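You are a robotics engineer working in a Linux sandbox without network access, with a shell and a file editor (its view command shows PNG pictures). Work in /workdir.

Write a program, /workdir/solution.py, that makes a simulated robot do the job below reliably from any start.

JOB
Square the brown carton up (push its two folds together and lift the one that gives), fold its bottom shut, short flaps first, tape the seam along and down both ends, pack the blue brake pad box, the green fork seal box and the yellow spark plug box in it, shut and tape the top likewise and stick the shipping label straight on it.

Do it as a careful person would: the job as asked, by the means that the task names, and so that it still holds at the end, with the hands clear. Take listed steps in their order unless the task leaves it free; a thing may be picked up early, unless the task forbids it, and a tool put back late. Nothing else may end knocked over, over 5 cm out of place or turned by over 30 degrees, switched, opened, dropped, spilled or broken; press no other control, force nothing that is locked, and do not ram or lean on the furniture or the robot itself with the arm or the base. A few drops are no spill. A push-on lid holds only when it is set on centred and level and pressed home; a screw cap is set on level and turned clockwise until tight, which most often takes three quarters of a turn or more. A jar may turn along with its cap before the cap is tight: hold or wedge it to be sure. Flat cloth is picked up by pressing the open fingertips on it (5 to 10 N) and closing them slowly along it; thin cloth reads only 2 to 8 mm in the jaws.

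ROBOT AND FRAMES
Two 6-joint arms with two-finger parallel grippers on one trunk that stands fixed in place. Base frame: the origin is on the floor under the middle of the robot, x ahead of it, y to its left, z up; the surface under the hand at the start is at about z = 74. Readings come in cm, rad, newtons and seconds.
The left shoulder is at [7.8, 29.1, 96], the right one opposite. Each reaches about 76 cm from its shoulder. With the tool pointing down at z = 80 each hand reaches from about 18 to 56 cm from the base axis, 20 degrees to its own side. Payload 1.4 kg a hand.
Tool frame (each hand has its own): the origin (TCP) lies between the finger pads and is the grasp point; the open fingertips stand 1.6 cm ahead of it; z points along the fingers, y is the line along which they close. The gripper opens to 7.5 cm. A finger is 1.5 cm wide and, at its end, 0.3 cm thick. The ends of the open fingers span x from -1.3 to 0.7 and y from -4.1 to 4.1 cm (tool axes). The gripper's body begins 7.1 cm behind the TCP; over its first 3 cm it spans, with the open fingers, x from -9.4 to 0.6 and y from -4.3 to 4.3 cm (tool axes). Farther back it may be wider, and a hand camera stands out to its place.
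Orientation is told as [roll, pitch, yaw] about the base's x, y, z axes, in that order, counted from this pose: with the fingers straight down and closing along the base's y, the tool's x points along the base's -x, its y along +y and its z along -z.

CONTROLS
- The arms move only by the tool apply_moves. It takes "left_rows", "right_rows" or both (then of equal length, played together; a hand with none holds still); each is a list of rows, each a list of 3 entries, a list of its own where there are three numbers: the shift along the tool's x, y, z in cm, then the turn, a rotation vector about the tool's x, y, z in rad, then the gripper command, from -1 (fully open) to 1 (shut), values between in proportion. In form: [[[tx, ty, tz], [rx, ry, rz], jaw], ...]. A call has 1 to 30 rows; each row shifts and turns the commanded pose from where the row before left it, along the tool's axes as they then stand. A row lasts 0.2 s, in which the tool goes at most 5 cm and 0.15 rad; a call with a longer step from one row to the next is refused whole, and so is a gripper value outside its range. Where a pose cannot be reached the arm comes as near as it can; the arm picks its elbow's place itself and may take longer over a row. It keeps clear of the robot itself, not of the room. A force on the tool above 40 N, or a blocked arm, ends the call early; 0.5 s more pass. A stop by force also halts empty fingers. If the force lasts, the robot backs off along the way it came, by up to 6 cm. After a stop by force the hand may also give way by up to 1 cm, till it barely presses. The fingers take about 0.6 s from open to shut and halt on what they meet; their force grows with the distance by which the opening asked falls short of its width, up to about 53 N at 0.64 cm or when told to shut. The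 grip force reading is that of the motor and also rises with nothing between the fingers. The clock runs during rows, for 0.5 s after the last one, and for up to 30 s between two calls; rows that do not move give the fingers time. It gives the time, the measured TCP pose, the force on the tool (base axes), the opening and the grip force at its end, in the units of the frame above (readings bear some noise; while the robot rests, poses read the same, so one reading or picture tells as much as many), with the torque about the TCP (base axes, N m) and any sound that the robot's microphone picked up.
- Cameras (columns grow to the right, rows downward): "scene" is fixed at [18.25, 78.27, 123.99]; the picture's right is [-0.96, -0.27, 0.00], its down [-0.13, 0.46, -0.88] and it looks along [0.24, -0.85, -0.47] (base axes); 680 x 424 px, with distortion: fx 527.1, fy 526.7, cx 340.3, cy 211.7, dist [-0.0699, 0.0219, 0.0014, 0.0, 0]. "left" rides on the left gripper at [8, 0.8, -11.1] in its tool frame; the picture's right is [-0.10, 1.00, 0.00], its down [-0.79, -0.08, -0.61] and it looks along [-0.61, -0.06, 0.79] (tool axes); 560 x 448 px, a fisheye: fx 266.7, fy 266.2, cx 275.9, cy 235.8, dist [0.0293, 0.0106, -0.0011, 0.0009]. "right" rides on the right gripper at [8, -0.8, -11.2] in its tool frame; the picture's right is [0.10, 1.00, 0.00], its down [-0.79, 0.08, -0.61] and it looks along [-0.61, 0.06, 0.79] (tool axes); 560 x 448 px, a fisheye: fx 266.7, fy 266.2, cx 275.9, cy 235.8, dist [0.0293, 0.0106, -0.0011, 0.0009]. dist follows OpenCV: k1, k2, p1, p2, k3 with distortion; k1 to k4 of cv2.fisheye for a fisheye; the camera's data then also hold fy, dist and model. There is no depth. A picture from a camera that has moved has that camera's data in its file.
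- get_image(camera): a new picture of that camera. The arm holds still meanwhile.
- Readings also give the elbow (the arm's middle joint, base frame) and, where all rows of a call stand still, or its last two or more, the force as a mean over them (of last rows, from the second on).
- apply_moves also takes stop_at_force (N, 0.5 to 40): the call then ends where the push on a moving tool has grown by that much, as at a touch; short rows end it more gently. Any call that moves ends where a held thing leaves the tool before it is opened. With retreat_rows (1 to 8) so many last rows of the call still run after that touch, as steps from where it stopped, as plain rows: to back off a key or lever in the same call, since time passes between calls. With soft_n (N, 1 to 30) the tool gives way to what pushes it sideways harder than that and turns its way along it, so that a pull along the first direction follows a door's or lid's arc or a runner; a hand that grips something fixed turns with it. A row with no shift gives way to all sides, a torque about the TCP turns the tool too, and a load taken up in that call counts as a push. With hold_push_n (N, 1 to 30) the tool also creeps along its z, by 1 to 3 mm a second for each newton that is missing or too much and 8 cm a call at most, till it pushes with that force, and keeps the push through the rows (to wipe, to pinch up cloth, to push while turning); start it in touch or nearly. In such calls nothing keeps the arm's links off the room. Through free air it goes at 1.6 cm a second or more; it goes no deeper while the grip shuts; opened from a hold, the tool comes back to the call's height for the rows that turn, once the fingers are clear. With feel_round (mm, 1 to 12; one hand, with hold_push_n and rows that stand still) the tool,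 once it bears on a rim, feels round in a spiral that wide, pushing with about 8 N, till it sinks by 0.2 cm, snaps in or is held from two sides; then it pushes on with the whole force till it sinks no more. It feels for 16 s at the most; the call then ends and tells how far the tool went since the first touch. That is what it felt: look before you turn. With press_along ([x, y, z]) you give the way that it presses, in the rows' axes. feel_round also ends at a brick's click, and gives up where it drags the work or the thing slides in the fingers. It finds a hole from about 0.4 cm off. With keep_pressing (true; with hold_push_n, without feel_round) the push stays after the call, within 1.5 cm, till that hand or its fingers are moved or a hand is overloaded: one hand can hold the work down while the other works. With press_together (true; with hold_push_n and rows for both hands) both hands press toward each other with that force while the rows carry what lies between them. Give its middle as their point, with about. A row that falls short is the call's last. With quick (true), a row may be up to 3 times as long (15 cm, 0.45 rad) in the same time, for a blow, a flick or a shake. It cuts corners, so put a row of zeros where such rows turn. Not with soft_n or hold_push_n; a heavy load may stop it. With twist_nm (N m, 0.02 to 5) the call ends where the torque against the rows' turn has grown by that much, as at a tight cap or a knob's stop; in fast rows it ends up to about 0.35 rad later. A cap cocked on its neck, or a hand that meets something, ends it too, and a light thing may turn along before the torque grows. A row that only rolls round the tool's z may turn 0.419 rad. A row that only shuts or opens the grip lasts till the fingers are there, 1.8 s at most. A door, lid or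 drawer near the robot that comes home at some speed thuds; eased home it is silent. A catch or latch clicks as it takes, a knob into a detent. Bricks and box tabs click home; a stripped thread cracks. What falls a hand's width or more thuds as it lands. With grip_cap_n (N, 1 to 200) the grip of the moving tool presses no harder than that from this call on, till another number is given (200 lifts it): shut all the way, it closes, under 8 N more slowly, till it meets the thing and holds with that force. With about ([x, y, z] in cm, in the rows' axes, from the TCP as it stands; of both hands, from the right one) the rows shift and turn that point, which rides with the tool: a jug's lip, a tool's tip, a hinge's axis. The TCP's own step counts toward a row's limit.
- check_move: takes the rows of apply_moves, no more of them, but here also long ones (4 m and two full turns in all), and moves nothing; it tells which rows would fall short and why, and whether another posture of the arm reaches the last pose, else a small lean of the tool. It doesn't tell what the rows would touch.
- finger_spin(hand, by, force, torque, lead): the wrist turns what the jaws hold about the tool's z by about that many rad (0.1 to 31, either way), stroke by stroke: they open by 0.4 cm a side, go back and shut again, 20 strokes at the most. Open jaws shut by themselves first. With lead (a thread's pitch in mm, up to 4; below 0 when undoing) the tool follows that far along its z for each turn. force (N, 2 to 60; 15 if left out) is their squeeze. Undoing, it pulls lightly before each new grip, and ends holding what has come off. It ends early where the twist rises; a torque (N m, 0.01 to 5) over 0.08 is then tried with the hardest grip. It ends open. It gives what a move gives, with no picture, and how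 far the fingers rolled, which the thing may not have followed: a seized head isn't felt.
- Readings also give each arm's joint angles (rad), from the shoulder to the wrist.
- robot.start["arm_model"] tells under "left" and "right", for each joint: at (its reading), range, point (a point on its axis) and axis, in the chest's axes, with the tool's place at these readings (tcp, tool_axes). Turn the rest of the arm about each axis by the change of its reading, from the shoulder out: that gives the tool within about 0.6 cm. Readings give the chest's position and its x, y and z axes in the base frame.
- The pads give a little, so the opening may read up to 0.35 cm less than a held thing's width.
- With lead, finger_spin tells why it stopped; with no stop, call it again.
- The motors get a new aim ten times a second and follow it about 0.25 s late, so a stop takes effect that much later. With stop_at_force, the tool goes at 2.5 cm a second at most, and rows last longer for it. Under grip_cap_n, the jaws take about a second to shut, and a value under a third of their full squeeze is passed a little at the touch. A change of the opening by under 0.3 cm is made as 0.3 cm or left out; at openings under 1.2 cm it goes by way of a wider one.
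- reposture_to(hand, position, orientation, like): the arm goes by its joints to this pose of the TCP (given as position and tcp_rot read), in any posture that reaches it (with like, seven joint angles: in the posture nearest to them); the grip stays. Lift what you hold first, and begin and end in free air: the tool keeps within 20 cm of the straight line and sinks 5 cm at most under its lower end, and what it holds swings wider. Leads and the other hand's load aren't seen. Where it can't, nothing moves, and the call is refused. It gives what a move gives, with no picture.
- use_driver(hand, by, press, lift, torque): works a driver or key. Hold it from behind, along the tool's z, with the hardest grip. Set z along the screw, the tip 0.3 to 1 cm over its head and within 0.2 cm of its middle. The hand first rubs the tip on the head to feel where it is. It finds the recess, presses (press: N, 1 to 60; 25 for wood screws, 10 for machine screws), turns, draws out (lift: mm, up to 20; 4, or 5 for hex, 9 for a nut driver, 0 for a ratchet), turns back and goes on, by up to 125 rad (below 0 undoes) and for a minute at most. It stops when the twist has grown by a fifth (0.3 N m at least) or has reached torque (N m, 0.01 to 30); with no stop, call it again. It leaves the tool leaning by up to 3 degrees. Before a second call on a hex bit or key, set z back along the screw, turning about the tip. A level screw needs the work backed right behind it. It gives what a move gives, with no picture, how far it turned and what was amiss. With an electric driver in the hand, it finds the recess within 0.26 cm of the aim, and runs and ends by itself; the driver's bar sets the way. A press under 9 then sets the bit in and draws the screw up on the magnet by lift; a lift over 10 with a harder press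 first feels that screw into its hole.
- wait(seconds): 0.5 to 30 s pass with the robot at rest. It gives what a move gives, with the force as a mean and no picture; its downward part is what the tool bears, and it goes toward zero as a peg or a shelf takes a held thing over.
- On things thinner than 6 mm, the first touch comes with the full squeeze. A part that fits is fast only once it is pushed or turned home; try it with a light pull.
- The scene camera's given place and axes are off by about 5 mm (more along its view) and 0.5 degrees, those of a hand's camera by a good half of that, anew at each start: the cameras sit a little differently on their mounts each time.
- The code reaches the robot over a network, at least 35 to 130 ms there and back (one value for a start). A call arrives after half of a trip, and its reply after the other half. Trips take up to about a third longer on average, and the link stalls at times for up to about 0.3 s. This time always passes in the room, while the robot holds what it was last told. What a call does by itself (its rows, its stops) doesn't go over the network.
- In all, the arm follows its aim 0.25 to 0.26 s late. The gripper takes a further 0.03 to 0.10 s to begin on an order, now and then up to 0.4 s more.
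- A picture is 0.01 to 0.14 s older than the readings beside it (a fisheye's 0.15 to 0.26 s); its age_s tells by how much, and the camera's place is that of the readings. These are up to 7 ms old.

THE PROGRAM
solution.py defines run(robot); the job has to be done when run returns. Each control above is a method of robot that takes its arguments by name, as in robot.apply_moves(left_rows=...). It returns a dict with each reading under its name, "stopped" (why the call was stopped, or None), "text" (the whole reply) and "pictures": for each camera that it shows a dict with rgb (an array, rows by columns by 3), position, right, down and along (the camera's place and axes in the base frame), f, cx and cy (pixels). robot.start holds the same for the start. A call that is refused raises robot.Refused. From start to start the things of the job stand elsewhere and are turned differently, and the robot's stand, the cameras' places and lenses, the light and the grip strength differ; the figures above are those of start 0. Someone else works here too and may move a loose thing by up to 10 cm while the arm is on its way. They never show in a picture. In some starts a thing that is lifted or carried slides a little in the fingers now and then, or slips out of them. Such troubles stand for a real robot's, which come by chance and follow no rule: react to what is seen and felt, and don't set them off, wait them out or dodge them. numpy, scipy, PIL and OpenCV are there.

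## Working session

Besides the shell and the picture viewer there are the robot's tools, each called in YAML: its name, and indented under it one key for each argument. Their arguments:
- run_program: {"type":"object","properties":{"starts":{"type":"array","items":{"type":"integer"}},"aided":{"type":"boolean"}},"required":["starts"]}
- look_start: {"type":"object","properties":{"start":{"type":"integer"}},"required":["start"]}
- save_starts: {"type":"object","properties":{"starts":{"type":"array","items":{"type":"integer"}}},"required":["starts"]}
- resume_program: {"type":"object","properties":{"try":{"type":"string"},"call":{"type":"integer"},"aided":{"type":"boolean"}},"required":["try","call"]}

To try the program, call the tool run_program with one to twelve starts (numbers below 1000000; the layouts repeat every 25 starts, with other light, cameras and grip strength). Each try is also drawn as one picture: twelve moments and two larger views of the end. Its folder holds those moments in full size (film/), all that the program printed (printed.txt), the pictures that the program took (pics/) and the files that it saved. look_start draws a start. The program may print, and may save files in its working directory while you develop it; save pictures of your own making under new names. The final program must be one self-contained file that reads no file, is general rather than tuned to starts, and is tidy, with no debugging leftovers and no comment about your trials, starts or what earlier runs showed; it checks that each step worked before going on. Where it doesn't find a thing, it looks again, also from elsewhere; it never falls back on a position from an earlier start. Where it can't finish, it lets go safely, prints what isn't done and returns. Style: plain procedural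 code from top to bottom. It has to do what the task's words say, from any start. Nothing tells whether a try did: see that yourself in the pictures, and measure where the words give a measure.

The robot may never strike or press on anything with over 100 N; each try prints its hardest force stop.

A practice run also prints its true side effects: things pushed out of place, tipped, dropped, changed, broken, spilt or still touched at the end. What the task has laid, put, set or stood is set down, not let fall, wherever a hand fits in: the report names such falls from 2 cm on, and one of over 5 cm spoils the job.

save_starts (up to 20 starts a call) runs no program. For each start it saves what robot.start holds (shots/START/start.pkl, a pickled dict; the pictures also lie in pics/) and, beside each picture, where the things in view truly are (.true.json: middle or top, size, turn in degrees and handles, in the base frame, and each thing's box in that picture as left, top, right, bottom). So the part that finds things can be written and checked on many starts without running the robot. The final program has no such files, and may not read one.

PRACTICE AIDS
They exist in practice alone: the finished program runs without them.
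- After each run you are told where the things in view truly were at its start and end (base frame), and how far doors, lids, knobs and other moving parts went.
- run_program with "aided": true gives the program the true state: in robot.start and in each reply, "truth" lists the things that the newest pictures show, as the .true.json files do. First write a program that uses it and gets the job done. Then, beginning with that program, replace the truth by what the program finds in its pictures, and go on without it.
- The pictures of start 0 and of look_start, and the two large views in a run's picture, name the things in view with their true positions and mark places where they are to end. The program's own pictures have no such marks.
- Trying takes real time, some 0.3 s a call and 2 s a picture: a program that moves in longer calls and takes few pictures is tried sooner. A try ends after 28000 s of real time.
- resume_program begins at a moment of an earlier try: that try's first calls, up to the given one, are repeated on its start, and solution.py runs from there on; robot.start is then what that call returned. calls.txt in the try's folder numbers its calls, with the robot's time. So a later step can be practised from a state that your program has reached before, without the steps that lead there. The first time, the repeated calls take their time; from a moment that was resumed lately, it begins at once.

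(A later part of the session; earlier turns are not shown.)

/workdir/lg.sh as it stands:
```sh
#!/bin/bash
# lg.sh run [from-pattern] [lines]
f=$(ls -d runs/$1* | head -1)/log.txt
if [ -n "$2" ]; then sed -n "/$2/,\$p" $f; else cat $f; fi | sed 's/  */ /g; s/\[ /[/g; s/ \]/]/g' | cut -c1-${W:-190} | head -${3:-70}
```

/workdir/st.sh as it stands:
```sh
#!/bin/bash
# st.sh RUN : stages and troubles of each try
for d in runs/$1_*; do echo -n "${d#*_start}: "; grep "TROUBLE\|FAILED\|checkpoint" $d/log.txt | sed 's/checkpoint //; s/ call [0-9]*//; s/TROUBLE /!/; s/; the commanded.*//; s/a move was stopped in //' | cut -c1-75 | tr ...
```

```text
truly, at the start (base frame, cm): brown carton middle [53.0, -15.6, 74.2], turned -90.0 degrees; blue brake pad box middle [49.1, 7.1, 75.8], turned -176.0 degrees; brown carton inside top [48.6, -15.5, 81.8], turned -90.0 degrees; green fork seal box middle [48.4, 22.0, 75.7], turned -177.0 degrees; yellow spark plug box middle [48.2, 14.6, 75.7], turned -175.0 degrees; shipping label middle [64.0, 10.8, 81.5], turned -106.0 degrees; brown carton front bottom flap middle [44.1, -15.5, 74.2], turned to 0.0 degrees (shut 90.0, open 0.0); brown carton left bottom flap middle [44.5, -12.0, 74.8], turned to 0.0 degrees (shut 90.0, open 0.0); brown carton back bottom flap middle [44.1, -30.5, 75.1], turned to 0.0 degrees (shut 90.0, open 0.0); brown carton left wall middle [53.0, -12.0, 74.8], turned to 2.0 degrees (shut 90.0, open 0.0); brown carton back wall middle [53.0, -30.5, 75.1], turned to 178.0 degrees (shut 90.0, open 0.0); brown carton left top flap middle [61.5, -12.1, 74.8], turned to 0.0 degrees (shut 90.0, open 0.0); brown carton front top flap middle [61.9, -15.6, 74.2], turned to 0.0 degrees (shut 90.0, open 0.0);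 brown carton back top flap middle [61.8, -30.6, 75.1], turned to 0.0 degrees (shut 90.0, open 0.0); orange spares tray middle [48.6, 14.6, 74.7], turned 94.0 degrees
truly, at the end (base frame, cm): brown carton middle [37.6, -22.3, 86.6], turned -56.0 degrees; blue brake pad box middle [49.1, 7.1, 75.8], turned -176.0 degrees; brown carton inside top [44.0, -18.0, 91.1], turned -56.0 degrees; green fork seal box middle [48.4, 22.0, 75.7], turned -177.0 degrees; yellow spark plug box middle [48.2, 14.6, 75.7], turned -175.0 degrees; shipping label middle [64.0, 10.8, 81.5], turned -106.0 degrees; brown carton left bottom flap middle [39.5, -11.4, 93.9], turned to 48.5 degrees (shut 90.0, open 0.0); brown carton front bottom flap middle [37.6, -22.2, 95.5], turned to 0.8 degrees (shut 90.0, open 0.0); brown carton right bottom flap middle [50.1, -27.3, 95.1], turned to 6.1 degrees (shut 90.0, open 0.0); brown carton left wall middle [38.0, -9.0, 86.6], turned to 87.4 degrees (shut 90.0, open 0.0); brown carton back bottom flap middle [50.7, -14.3, 95.5], turned to 0.0 degrees (shut 90.0, open 0.0); brown carton right wall middle [50.4, -27.6, 86.6], turned to 87.4 degrees (shut 90.0, open 0.0); brown carton back wall middle [50.7, -14.3, 86.6], turned to 92.6 degrees (shut 90.0, open 0.0); brown carton left top flap middle [38.0, -9.0, 78.2], turned to -0.0 degrees (shut 90.0, open 0.0); brown carton right top flap middle [50.3, -27.6, 78.2], turned to -0.0 degrees (shut 90.0, open 0.0); brown carton front top flap middle [37.6, -22.3, 77.8], turned to 0.2 degrees (shut 90.0, open 0.0)
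truly, parts that move: brown carton front bottom flap turns from 90 (shut) to 0 (open) degrees: 0 at the start, -1.5 to 1.9 on the way, 0.8 at the end; brown carton left bottom flap turns from 90 (shut) to 0 (open) degrees: 0 at the start, -0.5 to 83.1 on the way, 48.5 at the end; brown carton back bottom flap turns from 90 (shut) to 0 (open) degrees: 0 at the start, 0 to 0 on the way, 0 at the end; brown carton left wall turns from 90 (shut) to 0 (open) degrees: 2 at the start, 2 to 135 on the way, 87.4 at the end; brown carton back wall turns from 90 (shut) to 0 (open) degrees: 178 at the start, 45 to 178 on the way, 92.6 at the end; brown carton left top flap turns from 90 (shut) to 0 (open) degrees: 0 at the start, 0 to 0 on the way, -0 at the end; brown carton front top flap turns from 90 (shut) to 0 (open) degrees: 0 at the start, 0 to 1.3 on the way, 0.2 at the end; brown carton back top flap turns from 90 (shut) to 0 (open) degrees: 0 at the start, 0 to 1.5 on the way, 0.9 at the end
FAILED folded a short flap has sprung back

start 334: the program ran to its end; ended at 2038 s after 1055 calls; force stops 0; side effects: none; picture: runs/126_start334/film.png
truly, at the start (base frame, cm): brown carton middle [48.0, -12.0, 74.2], turned -90.0 degrees; blue brake pad box middle [41.7, 22.9, 75.8], turned 3.0 degrees; brown carton inside top [43.5, -12.0, 81.8], turned -90.0 degrees; green fork seal box middle [42.2, 8.0, 75.7], turned 2.0 degrees; yellow spark plug box middle [42.5, 15.5, 75.7], turned 4.0 degrees; shipping label middle [58.4, 17.3, 81.5], turned -93.0 degrees; brown carton left bottom flap middle [39.5, -8.5, 74.8], turned to 0.0 degrees (shut 90.0, open 0.0); brown carton front bottom flap middle [39.1, -12.0, 74.2], turned to 0.0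 degrees (shut 90.0, open 0.0); brown carton left wall middle [48.0, -8.5, 74.8], turned to 2.0 degrees (shut 90.0, open 0.0); brown carton back bottom flap middle [39.1, -27.0, 75.1], turned to 0.0 degrees (shut 90.0, open 0.0); brown carton right bottom flap middle [39.5, -30.5, 74.4], turned to -0.0 degrees (shut 90.0, open 0.0); brown carton back wall middle [48.0, -27.0, 75.1], turned to 178.0 degrees (shut 90.0, open 0.0); brown carton left top flap middle [56.5, -8.5, 74.8], turned to 0.0 degrees (shut 90.0, open 0.0); brown carton front top flap middle [56.9, -12.0, 74.2], turned to 0.0 degrees (shut 90.0, open 0.0); brown carton right wall middle [48.0, -30.5, 74.4], turned to 2.0 degrees (shut 90.0, open 0.0); orange spares tray middle [42.1, 15.4, 74.7], turned -87.0 degrees
truly, at the end (base frame, cm): brown carton middle [52.6, -18.8, 79.2], turned -58.0 degrees; shipping label middle [58.4, 17.3, 81.5], turned -93.0 degrees; brown carton left top flap middle [42.5, -16.8, 83.9], turned to 90.3 degrees (shut 90.0, open 0.0); brown carton front top flap middle [49.3, -20.8, 84.3], turned to 90.3 degrees (shut 90.0, open 0.0); brown carton left wall middle [40.3, -13.6, 79.2], turned to 87.7 degrees (shut 90.0, open 0.0); label feeder middle [61.0, 17.2, 77.7], turned -93.0 degrees; brown carton back top flap middle [43.1, -25.4, 84.3], turned to 90.2 degrees (shut 90.0, open 0.0); orange spares tray middle [42.1, 15.4, 74.7], turned -87.0 degrees; brown carton back wall middle [39.8, -27.4, 79.2], turned to 92.3 degrees (shut 90.0, open 0.0); red tape gun middle [40.5, -58.7, 76.9], turned 28.0 degrees; brown carton right top flap middle [50.0, -29.5, 83.9], turned to 90.0 degrees (shut 90.0, open 0.0); brown carton back bottom flap middle [43.1, -25.4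, 74.2], turned to 90.0 degrees (shut 90.0, open 0.0); brown carton right wall middle [52.1, -32.6, 79.2], turned to 87.7 degrees (shut 90.0, open 0.0)
truly, parts that move: brown carton left bottom flap turns from 90 (shut) to 0 (open) degrees: 0 at the start, 0 to 156 on the way, 89.7 at the end; brown carton front bottom flap turns from 90 (shut) to 0 (open) degrees: 0 at the start, -2.2 to 90.5 on the way, 90 at the end; brown carton left wall turns from 90 (shut) to 0 (open) degrees: 2 at the start, 2 to 133.7 on the way, 87.7 at the end; brown carton back bottom flap turns from 90 (shut) to 0 (open) degrees: 0 at the start, 0 to 90.4 on the way, 90 at the end; brown carton right bottom flap turns from 90 (shut) to 0 (open) degrees: -0 at the start, -0 to 156.8 on the way, 89.7 at the end; brown carton back wall turns from 90 (shut) to 0 (open) degrees: 178 at the start, 46.3 to 178 on the way, 92.3 at the end; brown carton left top flap turns from 90 (shut) to 0 (open) degrees: 0 at the start, 0 to 149.3 on the way, 90.3 at the end; brown carton front top flap turns from 90 (shut) to 0 (open) degrees: 0 at the start, 0 to 90.3 on the way, 90.3 at the end
FAILED label the label was not found on its feeder

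start 338: the program ran to its end; ended at 2019 s after 1059 calls; force stops 0; side effects: none; picture: runs/126_start338/film.png
truly, at the start (base frame, cm): brown carton middle [48.0, -17.0, 74.2], turned -90.0 degrees; blue brake pad box middle [43.3, 20.0, 75.8], turned -3.0 degrees; brown carton inside top [43.5, -17.0, 81.8], turned -90.0 degrees; green fork seal box middle [42.2, 5.1, 75.7], turned -4.0 degrees; yellow spark plug box middle [43.3, 12.5, 75.7], turned -2.0 degrees; shipping label middle [58.4, 10.0, 81.5], turned -92.0 degrees; orange spares tray middle [42.9, 12.5, 74.7], turned -93.0 degrees; brown carton left bottom flap middle [39.5, -13.5, 74.8], turned to 0.0 degrees (shut 90.0, open 0.0); brown carton front bottom flap middle [39.1, -17.0, 74.2], turned to 0.0 degrees (shut 90.0, open 0.0); brown carton back bottom flap middle [39.1, -32.0, 75.1], turned to 0.0 degrees (shut 90.0, open 0.0); brown carton left wall middle [48.0, -13.5, 74.8], turned to 2.0 degrees (shut 90.0, open 0.0); brown carton right bottom flap middle [39.5, -35.5, 74.4], turned to -0.0 degrees (shut 90.0, open 0.0); label feeder middle [61.0, 9.9, 77.7], turned -92.0 degrees; brown carton back wall middle [48.0, -32.0, 75.1], turned to 178.0 degrees (shut 90.0, open 0.0); brown carton right wall middle [48.0, -35.5, 74.4], turned to 2.0 degrees (shut 90.0, open 0.0); brown carton left top flap middle [56.5, -13.5, 74.8], turned to 0.0 degrees (shut 90.0, open 0.0)
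truly, at the end (base frame, cm): brown carton middle [52.7, -18.1, 79.2], turned -59.0 degrees; shipping label middle [43.8, -23.6, 84.5], turned -149.0 degrees; brown carton back top flap middle [43.1, -24.7, 84.3], turned to 90.3 degrees (shut 90.0, open 0.0); brown carton back wall middle [39.9, -26.6, 79.2], turned to 92.6 degrees (shut 90.0, open 0.0); brown carton right top flap middle [49.9, -28.8, 83.9], turned to 90.1 degrees (shut 90.0, open 0.0); brown carton right wall middle [52.0, -32.0, 79.2], turned to 87.4 degrees (shut 90.0, open 0.0); brown carton left top flap middle [42.6, -16.0, 83.9], turned to 90.3 degrees (shut 90.0, open 0.0); brown carton back bottom flap middle [43.1, -24.7, 74.2], turned to 90.0 degrees (shut 90.0, open 0.0); brown carton front top flap middle [49.4, -20.1, 84.3], turned to 90.2 degrees (shut 90.0, open 0.0); red tape gun middle [50.0, -60.6, 76.9], turned 17.0 degrees; orange spares tray middle [42.9, 12.5, 74.7], turned -93.0 degrees; brown carton left wall middle [40.5, -12.8, 79.2], turned to 87.4 degrees (shut 90.0, open 0.0)
truly, parts that move: brown carton left bottom flap turns from 90 (shut) to 0 (open) degrees: 0 at the start, -0.3 to 156.7 on the way, 89.7 at the end; brown carton front bottom flap turns from 90 (shut) to 0 (open) degrees: 0 at the start, -2.5 to 90.4 on the way, 90 at the end; brown carton back bottom flap turns from 90 (shut) to 0 (open) degrees: 0 at the start, 0 to 90.5 on the way, 90 at the end; brown carton left wall turns from 90 (shut) to 0 (open) degrees: 2 at the start, 2 to 132.6 on the way, 87.4 at the end; brown carton right bottom flap turns from 90 (shut) to 0 (open) degrees: -0 at the start, -0 to 157.1 on the way, 89.7 at the end; brown carton back wall turns from 90 (shut)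 to 0 (open) degrees: 178 at the start, 47.4 to 178 on the way, 92.6 at the end; brown carton right wall turns from 90 (shut) to 0 (open) degrees: 2 at the start, 2 to 132.6 on the way, 87.4 at the end; brown carton left top flap turns from 90 (shut) to 0 (open) degrees: 0 at the start, 0 to 149.4 on the way, 90.3 at the end
```

```bash
cd /workdir && cp -r src src_126 && ./st.sh 126 | cut -c1-260
```

```text
316: ready;square;stand;folded;taped;upright;blue;green;yellow;topfolded;toptaped;label;home;
319: ready;square;stand;folded;taped;upright;blue;green;yellow;topfolded;toptaped;label;home;
320: ready;square;stand;folded;taped;upright;blue;green;yellow;topfolded;toptaped;label;home;
321: ready;square;stand;!a move was out of reach;!a flap is not between the fingers;folded;taped;upright;!the blue box has moved;blue;!the green box has moved;green;yellow;topfolded;!a move was out of reach;toptaped;label;home;
322: ready;square;stand;folded;taped;upright;blue;green;yellow;topfolded;toptaped;label;home;
323: ready;square;stand;folded;!the tape does not take on an end of the carton;taped;upright;blue;!the green box has moved;green;yellow;topfolded;toptaped;label;home;
324: ready;square;stand;folded;taped;upright;blue;green;yellow;topfolded;toptaped;label;home;
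325: ready;square;stand;!the carton was not found;!the carton was not found;!the carton was not found;!the carton was not found;FAILED folded the carton was not found;
326: ready;square;stand;folded;taped;upright;blue;green;yellow;topfolded;toptaped;label;home;
328: ready;square;stand;!a short flap has sprung back;!a short flap has sprung back;!a short flap has sprung back;!a short flap has sprung back;FAILED folded a short flap has sprung back;
334: ready;square;stand;folded;!row 6 (right hand): the held thing left the tool;taped;upright;blue;green;yellow;topfolded;toptaped;!the label was not found on its feeder;!the label was not found on its feeder;!the label was not found on its feeder;!the label 
338: ready;square;stand;folded;taped;upright;blue;green;yellow;topfolded;toptaped;label;home;
```

```bash
cd /workdir && cat src/f_flaps.py
```

```text
# ---------------------------------------------------------------- folding the flaps

def hinge(flap):
    """The middle of an upper flap's hinge, and the direction into the carton there."""
    c, A, s = panels(STAND, *S.shape)[3 * flap]
    return c + s[0] * EZ, A[:, 2]


def carton_with(angles):
    return panels(S.place, *with_flaps(S.shape, angles))


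def note_flaps(angles):
    note_carton(S.place, with_flaps(S.shape, angles))


def on_short_flap(flap, r, angle):
    """The place on a short flap at r from its hinge, a little toward the robot from its middle."""
    middle, inward = hinge(flap)
    return middle + r * (inward * sin(angle) + EZ * cos(angle)) - 3 * EX


def straddle(angle):
    return np.interp(angle, (12, 75, 90, 123, 135, 152), (1.5, 7.2, 7.2, 6.4, 3.8, 2.1))


def plan_astride(flap, keys, blocks_at, beside_at=None):
    """The right hand's route, by the angle of a short flap, with one fingertip on that flap and the other outside its wall."""
    inward = hinge(flap)[1]
    left = np.sign(inward[1])

    def pose_at(x, angle):
        lean = np.clip(x[1], np.interp(angle, (60, 123), (-15, 5)), 20)
        R = tool(heading(left * inward) - np.interp(angle, (30, 70), (102, 90)), x[0] + np.interp(angle, (-15, 50), (10, 0)), 0, left * lean)
        tip = on_short_flap(flap, np.interp(angle, (50, 90, 123, 135, 152), (5.8, 5.2, 5.7, 4.5, 3.6)), angle)
        return world(at(tip, R, TIP + left * straddle(angle) / 2 * EY))

    return plan("fold a short flap", "right", pose_at, keys, blocks_at, straddle, [(10, 12)], (12, 8), beside_at)


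def crimp(route, limit):
    """Take a short flap down into the carton and pinch it toward its wall, so that it springs back to about level."""
    for angle in (106, 123, 135, limit):
        move(v=0.6, n=4, right=route(angle), gap=dict(right=straddle(angle)), push=dict(right=-2.3 * EZ), lenient=2); th('k%d' % angle)
        if norm(miss("right")) > 2.2:
            raise Trouble("a short flap does not give")
    rest(10)


def uncrimp(route):
    move(n=5, right=route(123), gap=dict(right=straddle(123)), push=dict(right=np.zeros(3)), lenient=2)
    move(v=1, right=route(90), gap=dict(right=straddle(90)), lenient=2)
    move(v=1, right=shifted(route(90), 4 * EZ)); th('free')


def start_left_flap(limit=50):
    """Pinch the left flap and bend it in part of the way. Leaning so, it keeps the carton from buckling when its ends are pushed."""
    to_work((LEFT,) if any(S.shape[2]) else ())
    if S.shape[2][LEFT] > 20 or not floppy(S.shape):
        return
    travel("left", PARK["left"])
    x = plan_pinch("right", LEFT, [carton_with({LEFT: angle}) for angle in (0, limit, limit * 0.6)], 10, (-3, 3))
    pose_at = lambda angle, up=0.0: on_flap(carton_with({LEFT: angle}), LEFT, x, up)
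    approach("right", pose_at(0, 4), 3.5, 6 * EZ)
    confirm()
    pinch_flap("right", pose_at(0), 200); th('pinch', ['right'])
    play(dict(right=[pose_at(t) for t in np.linspace(0, limit, 20)]), dict(right=np.tile(-3 * EZ, (20, 1))), lenient=2); th('bent', ['right'])
    rest(5)
    play(dict(right=[pose_at(t) for t in np.linspace(limit, limit * 0.6, 8)]), dict(right=np.zeros(3)), lenient=1); th('back', ['right'])
    stay("right", gap=dict(right=3.0))
    move(v=1, right=pose_at(limit * 0.6, 4)); th('free', ['right'])
    note_flaps({LEFT: limit * 0.55})


def push_short_flaps(limit, low=125):
    """Push both short flaps over at once, so that the carton is pushed neither away nor askew, and crimp the right one."""
    to_work((LEFT, RIGHT) if any(S.shape[2]) else ())
    flaps, start, fixed = dict(left=LEFT, right=RIGHT), S.shape[2], surroundings("carton")
    blocks_at = lambda angle: fixed + carton_with({LEFT: np.clip(angle, 0, low), RIGHT: max(angle, 0)})

    def left_pose(x, angle):
        out = EZ * sin(angle) - hinge(LEFT)[1] * cos(angle)
        place = on_short_flap(LEFT, np.interp(angle, (0, 60, 120), (5.4, 6, 5.5)), angle) + out * BOARD / 2
        return world(fingertips(place, out, tool(x[0] - 90, x[1] + np.interp(angle, (0, 60, 128), (82, 55, 38)), x[2])))

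    routes = dict(left=plan("fold a short flap", "left", left_pose, (low, 100, 70, 50, 30, -15), blocks_at, lambda angle: 0,
                            [(0, 0, 0), (0, 0, 70), (0, 0, -70)], (12, 8, 35), lambda angle: None))
    routes["right"] = plan_astride(RIGHT, (limit, 123, 90, 65, 40, -15), blocks_at, lambda angle: figure("left", routes["left"](min(angle, low)), 0))
    bent_to = lambda hand, t: t + start[flaps[hand]] * np.clip(1 - t / low, 0, 1)

    def bend(a, b, *hands):
        forces = {h: 3.0 * (way(*hinge(flaps[h])[1]) * cos(bent_to(h, b)) - EZ * sin(bent_to(h, b))) for h in hands}
        paths = {h: [routes[h](bent_to(h, t)) for t in np.linspace(a, b, int((b - a) / 4) + 2)[1:]] for h in hands}
        play(paths, forces, {h: straddle(bent_to(h, b)) for h in hands if h == "right"}, lenient=1); th('a%d' % b)
        if any(miss(h) @ unit(forces[h]) < -2.5 or norm(miss(h)) > 3.5 for h in hands):
            raise Trouble("a short flap does not give")
        note_flaps({flaps[h]: max(start[flaps[h]], 0.58 * bent_to(h, b)) for h in hands})

    approach("right", routes["right"](bent_to("right", -15)), straddle(bent_to("right", -15)), TIP + 2 * EY)
    approach("left", routes["left"](bent_to("left", -15)), 0)
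    confirm()
    for a, b in itertools.pairwise((-15, 0, 12, 30, 52, 75, 90)):
        bend(a, b, *HANDS)
    bend(90, low, "left")
    crimp(routes["right"], limit)
    play(dict(left=[routes["left"](t) for t in np.linspace(low, 45, 14)[1:]]), dict(left=np.zeros(3)))
    uncrimp(routes["right"])
    note_flaps({RIGHT: 92})
    survey((LEFT, RIGHT))
    if min(S.shape[2][LEFT], S.shape[2][RIGHT]) < 52:
        raise Trouble("a short flap has sprung back")


def crimp_left_flap(limit):
    to_work()
    travel("left", PARK["left"])
    fixed = surroundings("carton")
    route = plan_astride(LEFT, (limit, 123, 90), lambda angle: fixed + carton_with({LEFT: angle}))
    approach("right", shifted(route(90), 4 * EZ), straddle(90), TIP - 3 * EY)
    confirm()
    move(v=0.6, right=route(90), push=dict(right=-2.3 * EZ)); th('a90')
    crimp(route, limit)
    uncrimp(route)
    note_flaps({LEFT: 92})


def crease(flap, limit=84):
    """Pinch a long flap's left end and turn it about its hinge, bearing down on the carton meanwhile."""
    to_work((FAR, NEAR))
    start = S.shape[2][flap]
    if start > 36:
        return

    def pose_at(x, angle, back=0.0):
        middle, inward = hinge(flap)
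        return world(swung(at(middle + x[1] * EY + x[2] * EZ, tool(-90, x[0]), back * EZ), middle, np.cross(EZ, inward), angle))

    fixed, blocks = surroundings("carton"), S.room["carton"]
    c, A, s = blocks[3 * (2 - flap) + 2]

    def judge(x):
        yield min(10.6 - x[1], x[1] - 9.2, 6.7 - x[2], x[2] - 4.0) * 2
        for angle, back in ((limit, 0), (60, 0), (start, 4.5), (start, 0), (40, 0), (47, 4.5)):
            near = fixed + [(c, A, s + (1, 0.4, 0.3))] + (blocks[::3] if angle < 70 else [])
            yield 2 * ease("left", pose_at(x, angle, back), near, 3.0 if back else 0.3, touching=True)

    x = decide("crease a long flap", judge, (76, 9.9, 5.4), (12, 0.4, 0.6), -0.6)
    make_room("left", pose_at(x, start), pose_at(x, limit))
    approach("left", pose_at(x, start, 4.5), 3.5)
    confirm()
    move(v=1, left=pose_at(x, start))
    settle("left")
    if not shut("left", 200, 0.1, 0.8):
        raise Trouble("a long flap is not between the fingers")
    p, R = S.aim["left"]
    S.push["left"] = (np.zeros(3), R.T @ (world((hinge(flap)[0] + x[1] * EY, R))[0] - p))
    stay("left", push=dict(left=bearable("left", (p, R), -6 * EZ, 4.5))); th('pinch', ['left'])
    for a, b in itertools.pairwise(np.linspace(start, limit, 6)):
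        play(dict(left=[pose_at(x, t) for t in np.linspace(a, b, 6)[1:]]), lenient=2); th('a%d' % b, ['left'])
        if miss("left")[2] > 1.4:
            break
    rest(8)
    play(dict(left=[pose_at(x, t) for t in np.linspace(b, 47, 8)[1:]]), dict(left=S.push["left"][0] / 2), lenient=1); th('back', ['left'])
    stay("left", push=dict(left=np.zeros(3))); th('light', ['left'])
    stay("left", gap=dict(left=3.0))
    move(v=1, left=pose_at(x, 47, 4.5)); th('free', ['left'])
    note_flaps({flap: 46})
    survey(loose=(FAR, NEAR))
    if S.shape[2][flap] < 36:
        raise Trouble("a long flap has sprung back")


def fold_flaps(limit):
    attempt(start_left_flap)
    attempt(push_short_flaps, limit)
    attempt(crimp_left_flap, limit)
    attempt(crease, NEAR)
    attempt(crease, FAR)
```

```bash
cd /workdir && W=230 ./lg.sh 126_start328 "stand" 60
```

```text
checkpoint stand call 180
== start_left_flap
carton [-0. -0.01 -0.08 92.79] [0.94 0.93 0.82] [0.9 0.99 0.98] err [-0.24 0.33 0.] spread 0.09 sq 88.2
decide pinch a flap [51.66 -6.79] 1.0
decide pinch a flap [33.67 3.1] 1.0
carton [-0.04 0.15 -0.74 91.35] [0.86 0.74 0.88] [0.98 0.99 0.99] err [-0.28 0.47 0.] spread 0.04 sq 88.2
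pinch #202 [38.1, -18.5, 86.6] -88.0 90 rb=1 lw=89 L[37.5 -12.8 96.6] e[0.1 -0.1 -0.2] F[0 0 3] g0.3 d0.9/1 R[50.3 -29. 96.4] e[0.2 -0.1 0.3] F[4 0 2] g0.3 d0.6/1
over #203 [41.2, -27.9, 87.4] -55.0 91 fb=-1 lw=90 L[37.9 -23. 97.4] e[-0.3 -0. -0.2] F[-1 0 0] g0.3 d0.8/1 R[57.3 -29.8 96.8] e[-0.1 -0. 0.] F[2 0 2] g0.3 d0.4/1
set #206 [41.3, -27.9, 87.3] -55.0 91 fb=-1 lw=90 L[38.1 -23. 97.4] e[-0.1 -0. -0.2] F[3 -5 2] g0.3 d2.0/3 R[57.4 -29.8 96.8] e[-0. -0. 0.] F[1 0 1] g0.3 d0.4/1
down #207 [41.5, -28.0, 86.9] -55.0 91 lw=90 L[38.2 -23.1 96.9] e[0. -0.1 -0.] F[3 -7 2] g0.3 d1.8/3 R[57.5 -29.8 96.5] e[0. -0.1 0.4] F[2 0 2] g0.3 d0.5/1
free #209 [41.4, -28.1, 86.6] -55.0 90 lw=90 L[38.6 -22.9 101.] e[0.4 0.1 0.2] F[-3 6 -2] g3.0 d1.0/2 R[57.8 -29.9 100.4] e[0.3 -0.1 0.3] F[-4 0 -2] g3.0 d0.9/2
carton [-0.07 -0.31 0.06 90.98] [0.96 0.85 0.89] [0.85 0.99 0.99] err [-0.15 0.39 0.] spread 0.08 sq 89.9
decide pinch a flap [23.14 -1.2] 0.86
carton [-0.12 0.13 0.19 90.6] [0.96 0.92 0.85] [0.92 0.99] err [-0.27 0.52 0.] spread 0.06 sq 89.9
pinch #228 [41.3, -28.0, 86.7] -55.0 90 bt=1 lw=90 R[40.7 -14.2 95.9] e[-0. 0.1 0.] F[-3 -2 0] g0.2 d0.4/1
bent #229 [41.5, -28.3, 86.6] -55.0 90 lb=48 bt=1 ft=1 lw=90 R[42.9 -17.4 94.4] e[0.2 -0.3 0.1] F[-3 1 4] g0.2 d1.7/1
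back #231 [41.3, -27.9, 86.7] -55.0 90 lb=30 bt=1 ft=1 lw=89 R[41.9 -16.1 95.4] e[-0.1 0.1 0.1] F[3 -1 1] g0.2 d0.3/2
free #233 [41.2, -27.9, 86.6] -55.0 90 lb=26 bt=1 ft=1 lw=89 R[43.1 -18. 98.8] e[-0. -0.2 0.] F[-5 1 -2] g3.0 d0.4/1
== push_short_flaps 152
carton [0.03 0.23 0.89 91.69 26.07 0.45] [0.94 0.71 0.93] [0.83 0.98 0.99] err [-0.12 0.55 0.] spread 0.07 sq 89.2
plan fold a short flap 1.0 -15:[7, -5, 62] 30:[7, -5, 62] 50:[7, -5, 62] 70:[7, -5, 62] 100:[7, -5, 62] 125:[7, -5, 60]
plan fold a short flap 0.93 -15:[17, 14] 40:[17, 7] 65:[17, 7] 90:[14, 8] 123:[11, 9] 152:[11, 9]
carton [-0.35 -0.1 0.74 91.83] [0.97 0.98 0.89] [0.96 1. 1.] err [-0.46 0.45 0.] spread 0.15 sq 89.2
a0 #253 [40.5, -26.8, 86.8] -55.0 90 lb=35 rb=5 ft=1 lw=86 L[39.9 -17.9 97.4] e[0.2 -0.3 0.8] F[-4 4 1] g0.0 d1.6/3 R[51.5 -33.6 97.] e[-0.2 0.8 0.] F[6 -3 3] g1.6 d1.7/1
a12 #254 [40.2, -26.5, 86.7] -55.0 90 lb=45 rb=9 ft=1 lw=86 L[40.3 -18.5 96.6] e[-0. -0.2 0.3] F[-4 4 1] g0.0 d1.7/3 R[51. -33.2 96.8] e[-0.1 0.3 -0.1] F[7 -4 2] g1.6 d1.9/2
a30 #255 [40.2, -26.4, 86.6] -55.0 90 fb=-1 lb=58 rb=13 ft=1 lw=86 L[40.8 -19.4 95.4] e[-0.3 -0.1 -0.1] F[-5 4 2] g0.0 d2.1/3 R[51. -33.3 96.6] e[0.6 -0.5 0.5] F[6 -4 2] g3.2 d2.6/5
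a52 #256 [39.9, -26.0, 86.6] -55.0 90 fb=-2 lb=76 rb=18 ft=1 lw=87 L[41.4 -20. 93.5] e[-0.4 0.2 -0.6] F[-4 6 2] g0.0 d2.4/4 R[51.3 -33.3 95.4] e[1.1 -1.1 0.8] F[-1 -3 3] g5.2 d3.4/8
a75 #257 [37.8, -22.5, 86.6] -57.0 90 fb=-2 lb=68 rb=9 bt=1 ft=1 lw=87 L[41.8 -20.3 91.7] e[-0.2 0.2 -0.7] F[-4 4 2] g0.0 d2.9/5 R[50.4 -32.1 91.8] e[-0.2 0.3 -0.5] F[-6 0 -1] g7.2 d0.9/2
a90 #258 [37.7, -22.3, 86.7] -56.0 90 fb=-2 lb=76 rb=8 bt=1 ft=1 lw=87 L[41.8 -20.2 90.5] e[-0.2 0.3 -0.6] F[-4 3 2] g0.0 d3.2/5 R[50.4 -32.2 90.2] e[-0.2 0.1 -0.6] F[-4 0 0] g7.2 d0.9/1
a125 #259 [37.4, -22.0, 86.9] -57.0 90 lb=82 rb=6 ft=1 lw=87 L[41.2 -19.9 89.3] e[-0.2 -0.2 0.7] F[-2 2 4] g0.0 d4.6/8 R[50.4 -32.3 90.2] e[-0.2 0. -0.6] F[-4 0 -1] g7.2 d0.8/1
k106 #260 [37.4, -21.9, 87.0] -57.0 89 lb=83 rb=6 ft=1 lw=87 L[41.1 -19.7 89.2] e[-0.3 -0. 0.6] F[-4 3 2] g0.0 d4.5/7 R[50.2 -32.4 88.6] e[-0.3 -0.2 -0.7] F[-2 1 1] g6.8 d1.2/1
k123 #261 [37.3, -21.9, 87.0] -57.0 89 lb=83 rb=6 ft=1 lw=87 L[41.1 -19.7 89.2] e[-0.3 -0. 0.6] F[-4 3 4] g0.0 d4.5/7 R[50.4 -32.5 87.] e[-0.1 -0.1 -0.7] F[-6 0 -1] g6.6 d0.8/1
k135 #262 [37.3, -21.9, 87.0] -57.0 89 lb=83 rb=6 ft=1 lw=87 L[41.1 -19.7 89.2] e[-0.3 -0. 0.5] F[-3 3 4] g0.0 d4.5/7 R[50.6 -32.8 87.2] e[-0.1 -0.1 -0.6] F[-6 0 -1] g3.8 d0.6/1
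k152 #263 [37.3, -21.9, 87.0] -57.0 89 lb=83 rb=6 ft=1 lw=87 L[41.1 -19.7 89.2] e[-0.3 -0. 0.5] F[-4 2 3] g0.0 d4.5/7 R[51. -33.4 87.3] e[-0.1 -0.1 -0.6] F[-5 1 -1] g2.1 d0.8/1
free #268 [37.0, -21.5, 86.6] -58.0 90 lb=47 rb=6 ft=1 lw=87 L[40.9 -19. 95.8] e[0.1 -0. -0.1] F[2 -3 0] g0.0 d1.3/2 R[50.8 -32.4 94.9] e[0.2 0. 0.1] F[-5 1 -3] g7.2 d0.6/2
carton [-3.66 5.7 -4.75 92.82 72.5 8.09] [0.95 0.84 0.96] [0.86 0.98 0.99] err [-0.25 0.43 0.] spread 0.03 sq 87.4
TROUBLE a short flap has sprung back
== push_short_flaps 152
carton [0.06 0.01 0.09 93.31 72.03 8.34] [0.87 0.86 0.96] [0.88 0.99 0.99] err [-0.19 0.44 0.] spread 0.04 sq 87.4
decide pinch a flap [51.57 -6.82] 1.0
decide pinch a flap [27.67 2.97] 1.0
carton [0. -0.12 -0.13 92.82] [0.72 0.68 0.65] [0.78 0.98 0.93] err [-0.18 0.32 0.] spread 0.03 sq 87.4
pinch #303 [37.1, -21.6, 86.6] -58.0 90 lb=48 rb=8 lw=87 L[34. -16.7 96.9] e[0. -0.1 0.] F[-1 1 3] g0.3 d1.0/1 R[52.6 -24.4 96.] e[0.1 0. 0.1] F[3 1 1] g0.3 d1.0/2
over #304 [41.4, -27.7, 87.4] -55.0 90 lb=48 rb=8 lw=90 L[38.1 -23. 97.6] e[-0.1 -0.1 0.1] F[0 0 0] g0.3 d1.1/1 R[56.8 -29.3 96.6] e[-0. 0. -0.] F[2 1 1] g0.3 d0.4/1
set #305 [41.4, -27.7, 87.4] -55.0 90 lb=48 rb=8 lw=90 L[38.1 -23. 97.6] e[-0.1 -0.1 0.1] F[0 0 0] g0.3 d1.1/1 R[56.8 -29.3 96.6] e[0. 0. -0.] F[2 1 1] g0.3 d0.4/1
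down #306 [41.6, -27.8, 86.7] -55.0 90 lb=48 rb=8 lw=90 L[38.2 -23.1 96.9] e[-0. -0.2 0.1] F[1 -3 4] g0.3 d0.6/1 R[57. -29.3 96.] e[0.1 0.1 0.] F[5 0 3] g0.3 d0.6/1
free #308 [41.6, -27.8, 86.6] -55.0 90 lb=48 rb=6 lw=90 L[38.2 -23.1 101.1] e[0. -0.1 0.2] F[-4 4 -2] g3.0 d1.1/2 R[56.6 -28.7 100.1] e[0.1 0.2 0.2] F[-6 0 -2] g3.0 d0.8/2
carton [-0. 0.11 0.52 90.56 49.19 7.33] [0.96 0.85 0.93] [0.95 0.98 0.99] err [-0.23 0.48 0.] spread 0.05 sq 89.7
plan fold a short flap 1.0 -15:[9, -5, 61] 30:[9, -5, 61] 50:[9, -5, 61] 70:[9, -5, 61] 100:[9, -5, 61] 125:[9, -5, 59]
plan fold a short flap 0.79 -15:[17, 15] 40:[17, 7] 65:[17, 7] 90:[15, 8] 123:[11, 10] 152:[11, 8]
carton [-0.04 -0.01 0.15 90.46] [0.94 0.87 0.94] [0.95 0.99 0.99] err [-0.27 0.47 0.] spread 0.06 sq 89.7
a0 #326 [40.5, -26.4, 86.7] -56.0 90 fb=-1 lb=61 rb=10 lw=87 L[41.5 -18.8 95.] e[-0.1 0.2 -0.7] F[-4 4 1] g0.0 d1.5/3 R[51.1 -33.1 96.6] e[-0.4 0.7 -0.3] F[6 -4 1] g1.5 d1.5/1
a12 #327 [40.3, -26.1, 86.6] -56.0 90 fb=-1 lb=70 rb=12 lw=87 L[41.8 -19.1 94.2] e[-0.2 0.3 -0.9] F[-4 4 1] g0.0 d1.6/3 R[50.8 -33. 96.5] e[-0.3 0.2 -0.1] F[5 -3 2] g2.1 d1.7/2
a30 #328 [39.9, -25.4, 86.6] -56.0 90 fb=-1 lb=80 rb=15 lw=87 L[42.1 -19.4 93.1] e[-0.3 0.5 -1.] F[-4 5 0] g0.0 d2.0/3 R[50.7 -32.7 96.1] e[0.1 -0.1 0.3] F[3 -3 3] g3.6 d2.2/4
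a52 #329 [38.1, -22.6, 86.6] -58.0 90 fb=-1 lb=69 rb=7 lw=87 L[42.3 -19.8 91.9] e[-0.3 0.4 -0.9] F[-4 4 2] g0.0 d2.6/4 R[49.7 -31.8 93.7] e[-0.7 0.3 -0.5] F[0 -1 2] g5.5 d1.7/3
a75 #330 [37.8, -22.1, 86.7] -58.0 90 fb=-1 lb=76 rb=8 bt=1 lw=87 L[42.3 -19.8 90.5] e[-0.3 0.4 -0.9] F[-4 4 2] g0.0 d2.8/5 R[50.4 -32. 91.2] e[-0.4 0.3 -0.7] F[-6 -1 -1] g7.2 d0.7/1
a90 #331 [37.8, -22.1, 86.7] -58.0 90 fb=-1 lb=77 rb=8 bt=1 lw=87 L[42.3 -19.8 90.1] e[-0.2 0.2 -0.4] F[-3 4 2] g0.0 d3.5/6 R[50.6 -32.5 89.8] e[-0.2 -0.2 -0.8] F[-4 0 -1] g7.2 d0.9/1
a125 #332 [37.6, -21.9, 86.8] -58.0 90 lb=81 rb=6 lw=87 L[41.9 -19.5 89.5] e[-0.2 -0.1 0.8] F[-3 2 4] g0.0 d4.8/8 R[50.7 -32.5 89.8] e[-0. -0.3 -0.8] F[-2 -1 1] g7.2 d0.8/1
k106 #333 [37.5, -21.8, 86.8] -58.0 90 lb=81 rb=6 lw=88 L[41.8 -19.4 89.4] e[-0.2 -0.1 0.7] F[-3 2 3] g0.0 d4.6/8 R[50.6 -32.3 88.7] e[-0.1 -0.2 -0.6] F[0 0 2] g6.9 d1.4/2
k123 #334 [37.5, -21.8, 86.8] -58.0 90 lb=81 rb=6 lw=88 L[41.8 -19.4 89.3] e[-0.2 -0.1 0.7] F[-4 3 4] g0.0 d4.6/8 R[50.8 -32.5 87.] e[0. -0.1 -0.6] F[-5 0 -1] g6.5 d0.8/1
```

```bash
cd /workdir && cat lg.sh; cat st.sh; cat cv.py | head -40; ls runs/126_start328 | head -30
```

```text
#!/bin/bash
# lg.sh run [from-pattern] [lines]
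f=$(ls -d runs/$1* | head -1)/log.txt
if [ -n "$2" ]; then sed -n "/$2/,\$p" $f; else cat $f; fi | sed 's/  */ /g; s/\[ /[/g; s/ \]/]/g' | cut -c1-${W:-190} | head -${3:-70}
#!/bin/bash
# st.sh RUN : stages and troubles of each try
for d in runs/$1_*; do echo -n "${d#*_start}: "; grep "TROUBLE\|FAILED\|checkpoint" $d/log.txt | sed 's/checkpoint //; s/ call [0-9]*//; s/TROUBLE /!/; s/; the commanded.*//; s/a move was stopped in //' | cut -c1-75 | tr '\n' ';'; echo; done
exec(open('/workdir/L.py').read())
import sys
C=cams_of(sys.argv[1]); print([(k,c['name']) for k,c in C.items()])
ims=[cv2.resize(full(C[int(k)])['rgb'][:,:,::-1],(560,448)) for k in sys.argv[2:]]
while len(ims)%3: ims.append(0*ims[0])
if ims: cv2.imwrite('/workdir/v/a.png',np.vstack([np.hstack(ims[i:i+3]) for i in range(0,len(ims),3)]))
calls.txt
cams.pkl
ck_ready.pkl
ck_square.pkl
ck_stand.pkl
film
film.png
log.txt
pics
printed.txt
solution.py
```

```bash
cd /workdir && for s in 326 316 338; do echo "--- $s"; W=200 ./lg.sh 126_start$s "== start_left" 400 | grep -m9 "^bent\|^a0 \|^a12 \|^a30 \|^a52 \|^a75 \|^a90 \|^a125" | head -8; done
```

```text
--- 326
bent #237 [40.3, -27.0, 86.6] -54.0 90 lb=49 bt=2 lw=90 R[41.8 -17.1 94.6] e[0.4 -0.2 0.3] F[-2 1 4] g0.3 d1.9/2
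a0 #260 [39.2, -25.4, 86.7] -53.0 90 lb=35 rb=5 bt=1 ft=1 lw=85 L[38.7 -17.3 97.] e[0.1 -0.2 0.4] F[-3 3 0] g0.0 d1.2/2 R[50.3 -33.1 96.9] e[-0.4 0.7 -0.] F[5 -3 1] g1.6 d1.5/2
a12 #261 [39.1, -25.3, 86.6] -54.0 90 fb=-1 lb=43 rb=9 bt=1 ft=1 lw=85 L[39.1 -17.9 96.4] e[-0.1 -0.1 0.1] F[-4 4 1] g0.0 d1.5/3 R[49.9 -32.8 96.8] e[-0. 0.1 0.] F[6 -3 2] g1.6 d2.0/3
a30 #262 [39.1, -25.3, 86.6] -54.0 90 fb=-3 lb=54 rb=15 bt=1 ft=1 lw=85 L[39.6 -18.6 95.5] e[-0.4 0.1 -0.] F[-5 6 3] g0.0 d2.1/3 R[50. -33. 96.7] e[0.7 -0.7 0.6] F[7 -4 4] g3.2 d2.6/5
a52 #263 [39.2, -25.3, 86.6] -54.0 90 fb=-2 lb=72 rb=41 bt=1 ft=1 lw=87 L[40.3 -19.4 93.8] e[-0.4 0.3 -0.3] F[-5 7 4] g0.0 d2.6/3 R[49.4 -31.8 95.2] e[0.5 -0.1 0.7] F[-2 0 3] g5.1 d2.3/5
a75 #264 [39.1, -25.3, 86.6] -54.0 90 fb=-2 lb=90 rb=73 bt=1 ft=1 lw=87 L[40.6 -19.7 91.8] e[-0.3 0.2 -0.5] F[-4 6 3] g0.0 d2.9/5 R[49.2 -31.1 92.5] e[-0.2 0.7 0.3] F[-5 1 2] g7.2 d1.6/2
a90 #265 [39.1, -25.3, 86.6] -54.0 90 fb=-2 lb=99 rb=88 bt=1 ft=1 lw=87 L[40.6 -19.7 90.8] e[-0.3 0.2 -0.3] F[-3 4 2] g0.0 d3.3/5 R[49.1 -31. 91.1] e[-0.3 0.8 0.3] F[-4 2 2] g7.2 d2.0/3
a125 #266 [39.1, -25.3, 86.6] -54.0 90 fb=-2 lb=122 rb=88 bt=1 ft=1 lw=87 L[40.2 -19.1 88.3] e[-0.1 0. -0.4] F[-3 4 1] g0.0 d3.6/7 R[49.1 -31.1 91.1] e[-0.3 0.8 0.3] F[-4 1 3] g7.2 d2.0/3
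--- 316
bent #240 [39.6, -28.6, 86.6] -55.0 90 lb=49 bt=2 ft=1 lw=90 R[42. -17.5 94.5] e[0.3 -0.2 0.3] F[-2 0 4] g0.2 d1.8/2
a0 #263 [39.0, -27.7, 86.7] -54.0 90 lb=34 rb=6 bt=1 ft=1 lw=86 L[39.1 -17.9 96.7] e[0.2 -0.1 0.] F[-3 6 1] g0.0 d1.3/3 R[50.5 -34.1 96.9] e[-0.5 0.6 -0.1] F[6 -4 3] g1.4 d1.5/2
a12 #264 [39.0, -27.6, 86.6] -54.0 90 lb=43 rb=9 bt=1 ft=1 lw=86 L[39.5 -18.6 96.2] e[-0. -0. -0.2] F[-4 4 2] g0.0 d1.6/2 R[50.4 -33.8 96.8] e[0.1 -0.1 -0.] F[6 -4 2] g1.4 d2.1/3
a30 #265 [39.0, -27.6, 86.6] -54.0 90 fb=-2 lb=55 rb=15 bt=1 ft=1 lw=86 L[40. -19.3 95.2] e[-0.2 0.2 -0.3] F[-4 6 2] g0.0 d2.1/3 R[50.3 -33.9 96.8] e[0.8 -0.9 0.5] F[7 -4 4] g3.1 d2.8/5
a52 #266 [39.1, -27.7, 86.6] -54.0 90 fb=-2 lb=69 rb=43 bt=1 ft=1 lw=86 L[40.5 -20. 93.9] e[-0.4 0.4 -0.2] F[-5 6 3] g0.0 d2.9/3 R[49.8 -32.6 95.5] e[0.5 -0.2 0.7] F[-3 0 3] g5.0 d2.4/6
a75 #267 [39.2, -27.8, 86.6] -54.0 90 fb=-2 lb=92 rb=76 bt=1 ft=1 lw=87 L[40.9 -20.4 91.7] e[-0.3 0.3 -0.6] F[-4 4 1] g0.0 d3.0/5 R[49.6 -31.9 92.6] e[-0.1 0.7 0.1] F[-4 0 2] g7.2 d1.3/3
a90 #268 [39.2, -27.8, 86.6] -54.0 90 fb=-2 lb=100 rb=92 bt=1 ft=1 lw=87 L[41. -20.6 90.8] e[-0.1 0.1 -0.4] F[-4 3 1] g0.0 d3.6/6 R[49.4 -31.8 90.9] e[-0.3 0.8 -0.1] F[-4 1 2] g7.2 d1.5/3
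a125 #269 [39.2, -27.8, 86.6] -54.0 90 fb=-2 lb=123 rb=92 bt=1 ft=1 lw=87 L[40.6 -19.9 88.4] e[0.1 -0.1 -0.2] F[-3 2 1] g0.0 d3.9/8 R[49.4 -31.8 90.9] e[-0.3 0.8 -0.2] F[-4 2 2] g7.2 d1.5/2
--- 338
bent #235 [40.6, -28.2, 86.6] -55.0 90 lb=49 bt=2 ft=1 lw=90 R[41.4 -17.1 94.3] e[0.3 -0.2 0.1] F[-2 2 4] g0.3 d1.7/2
a0 #256 [39.7, -27.0, 86.7] -55.0 90 lb=35 rb=5 bt=1 ft=1 lw=86 L[38.7 -17.1 96.8] e[-0. -0.2 0.2] F[-3 4 1] g0.0 d1.4/2 R[50. -33.7 96.8] e[-0.2 0.6 -0.1] F[5 -3 2] g1.4 d1.7/2
a12 #257 [39.5, -27.0, 86.6] -56.0 90 fb=-1 lb=44 rb=9 bt=1 ft=1 lw=86 L[39.1 -17.8 96.1] e[-0.2 -0.2 -0.1] F[-5 4 0] g0.0 d1.7/2 R[49.6 -33.4 96.7] e[0. -0.1 -0.1] F[6 -4 2] g1.4 d2.2/3
a30 #258 [39.5, -26.9, 86.6] -56.0 90 fb=-2 lb=56 rb=15 bt=1 ft=1 lw=85 L[39.5 -18.5 95.1] e[-0.4 0.1 -0.3] F[-4 7 3] g0.0 d2.2/3 R[49.5 -33.6 96.5] e[0.6 -0.9 0.4] F[5 -5 4] g3.1 d2.9/5
a52 #259 [39.6, -26.8, 86.6] -56.0 90 fb=-2 lb=73 rb=40 bt=1 ft=1 lw=87 L[40.1 -19.1 93.5] e[-0.4 0.4 -0.5] F[-3 6 2] g0.0 d2.7/3 R[49. -32.5 95.2] e[0.4 -0.4 0.7] F[-2 -1 2] g5.1 d2.6/6
a75 #260 [39.5, -26.9, 86.6] -56.0 90 fb=-2 lb=93 rb=73 ft=1 lw=87 L[40.3 -19.5 91.4] e[-0.4 0.4 -0.8] F[-3 5 3] g0.0 d3.0/4 R[48.7 -31.7 92.4] e[-0.3 0.6 0.2] F[-5 2 2] g7.2 d1.6/3
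a90 #261 [39.5, -26.9, 86.6] -56.0 90 fb=-2 lb=100 rb=89 ft=1 lw=87 L[40.4 -19.6 90.5] e[-0.2 0.3 -0.5] F[-3 5 2] g0.0 d3.5/6 R[48.6 -31.5 90.8] e[-0.4 0.8 0.1] F[-4 2 2] g7.2 d1.7/3
a125 #262 [39.5, -26.9, 86.6] -56.0 90 fb=-2 lb=122 rb=89 ft=1 lw=87 L[39.9 -19. 88.1] e[0.1 0.3 -0.4] F[-2 2 2] g0.0 d3.8/7 R[48.6 -31.5 90.8] e[-0.4 0.8 0.1] F[-4 1 2] g7.2 d1.7/3
```

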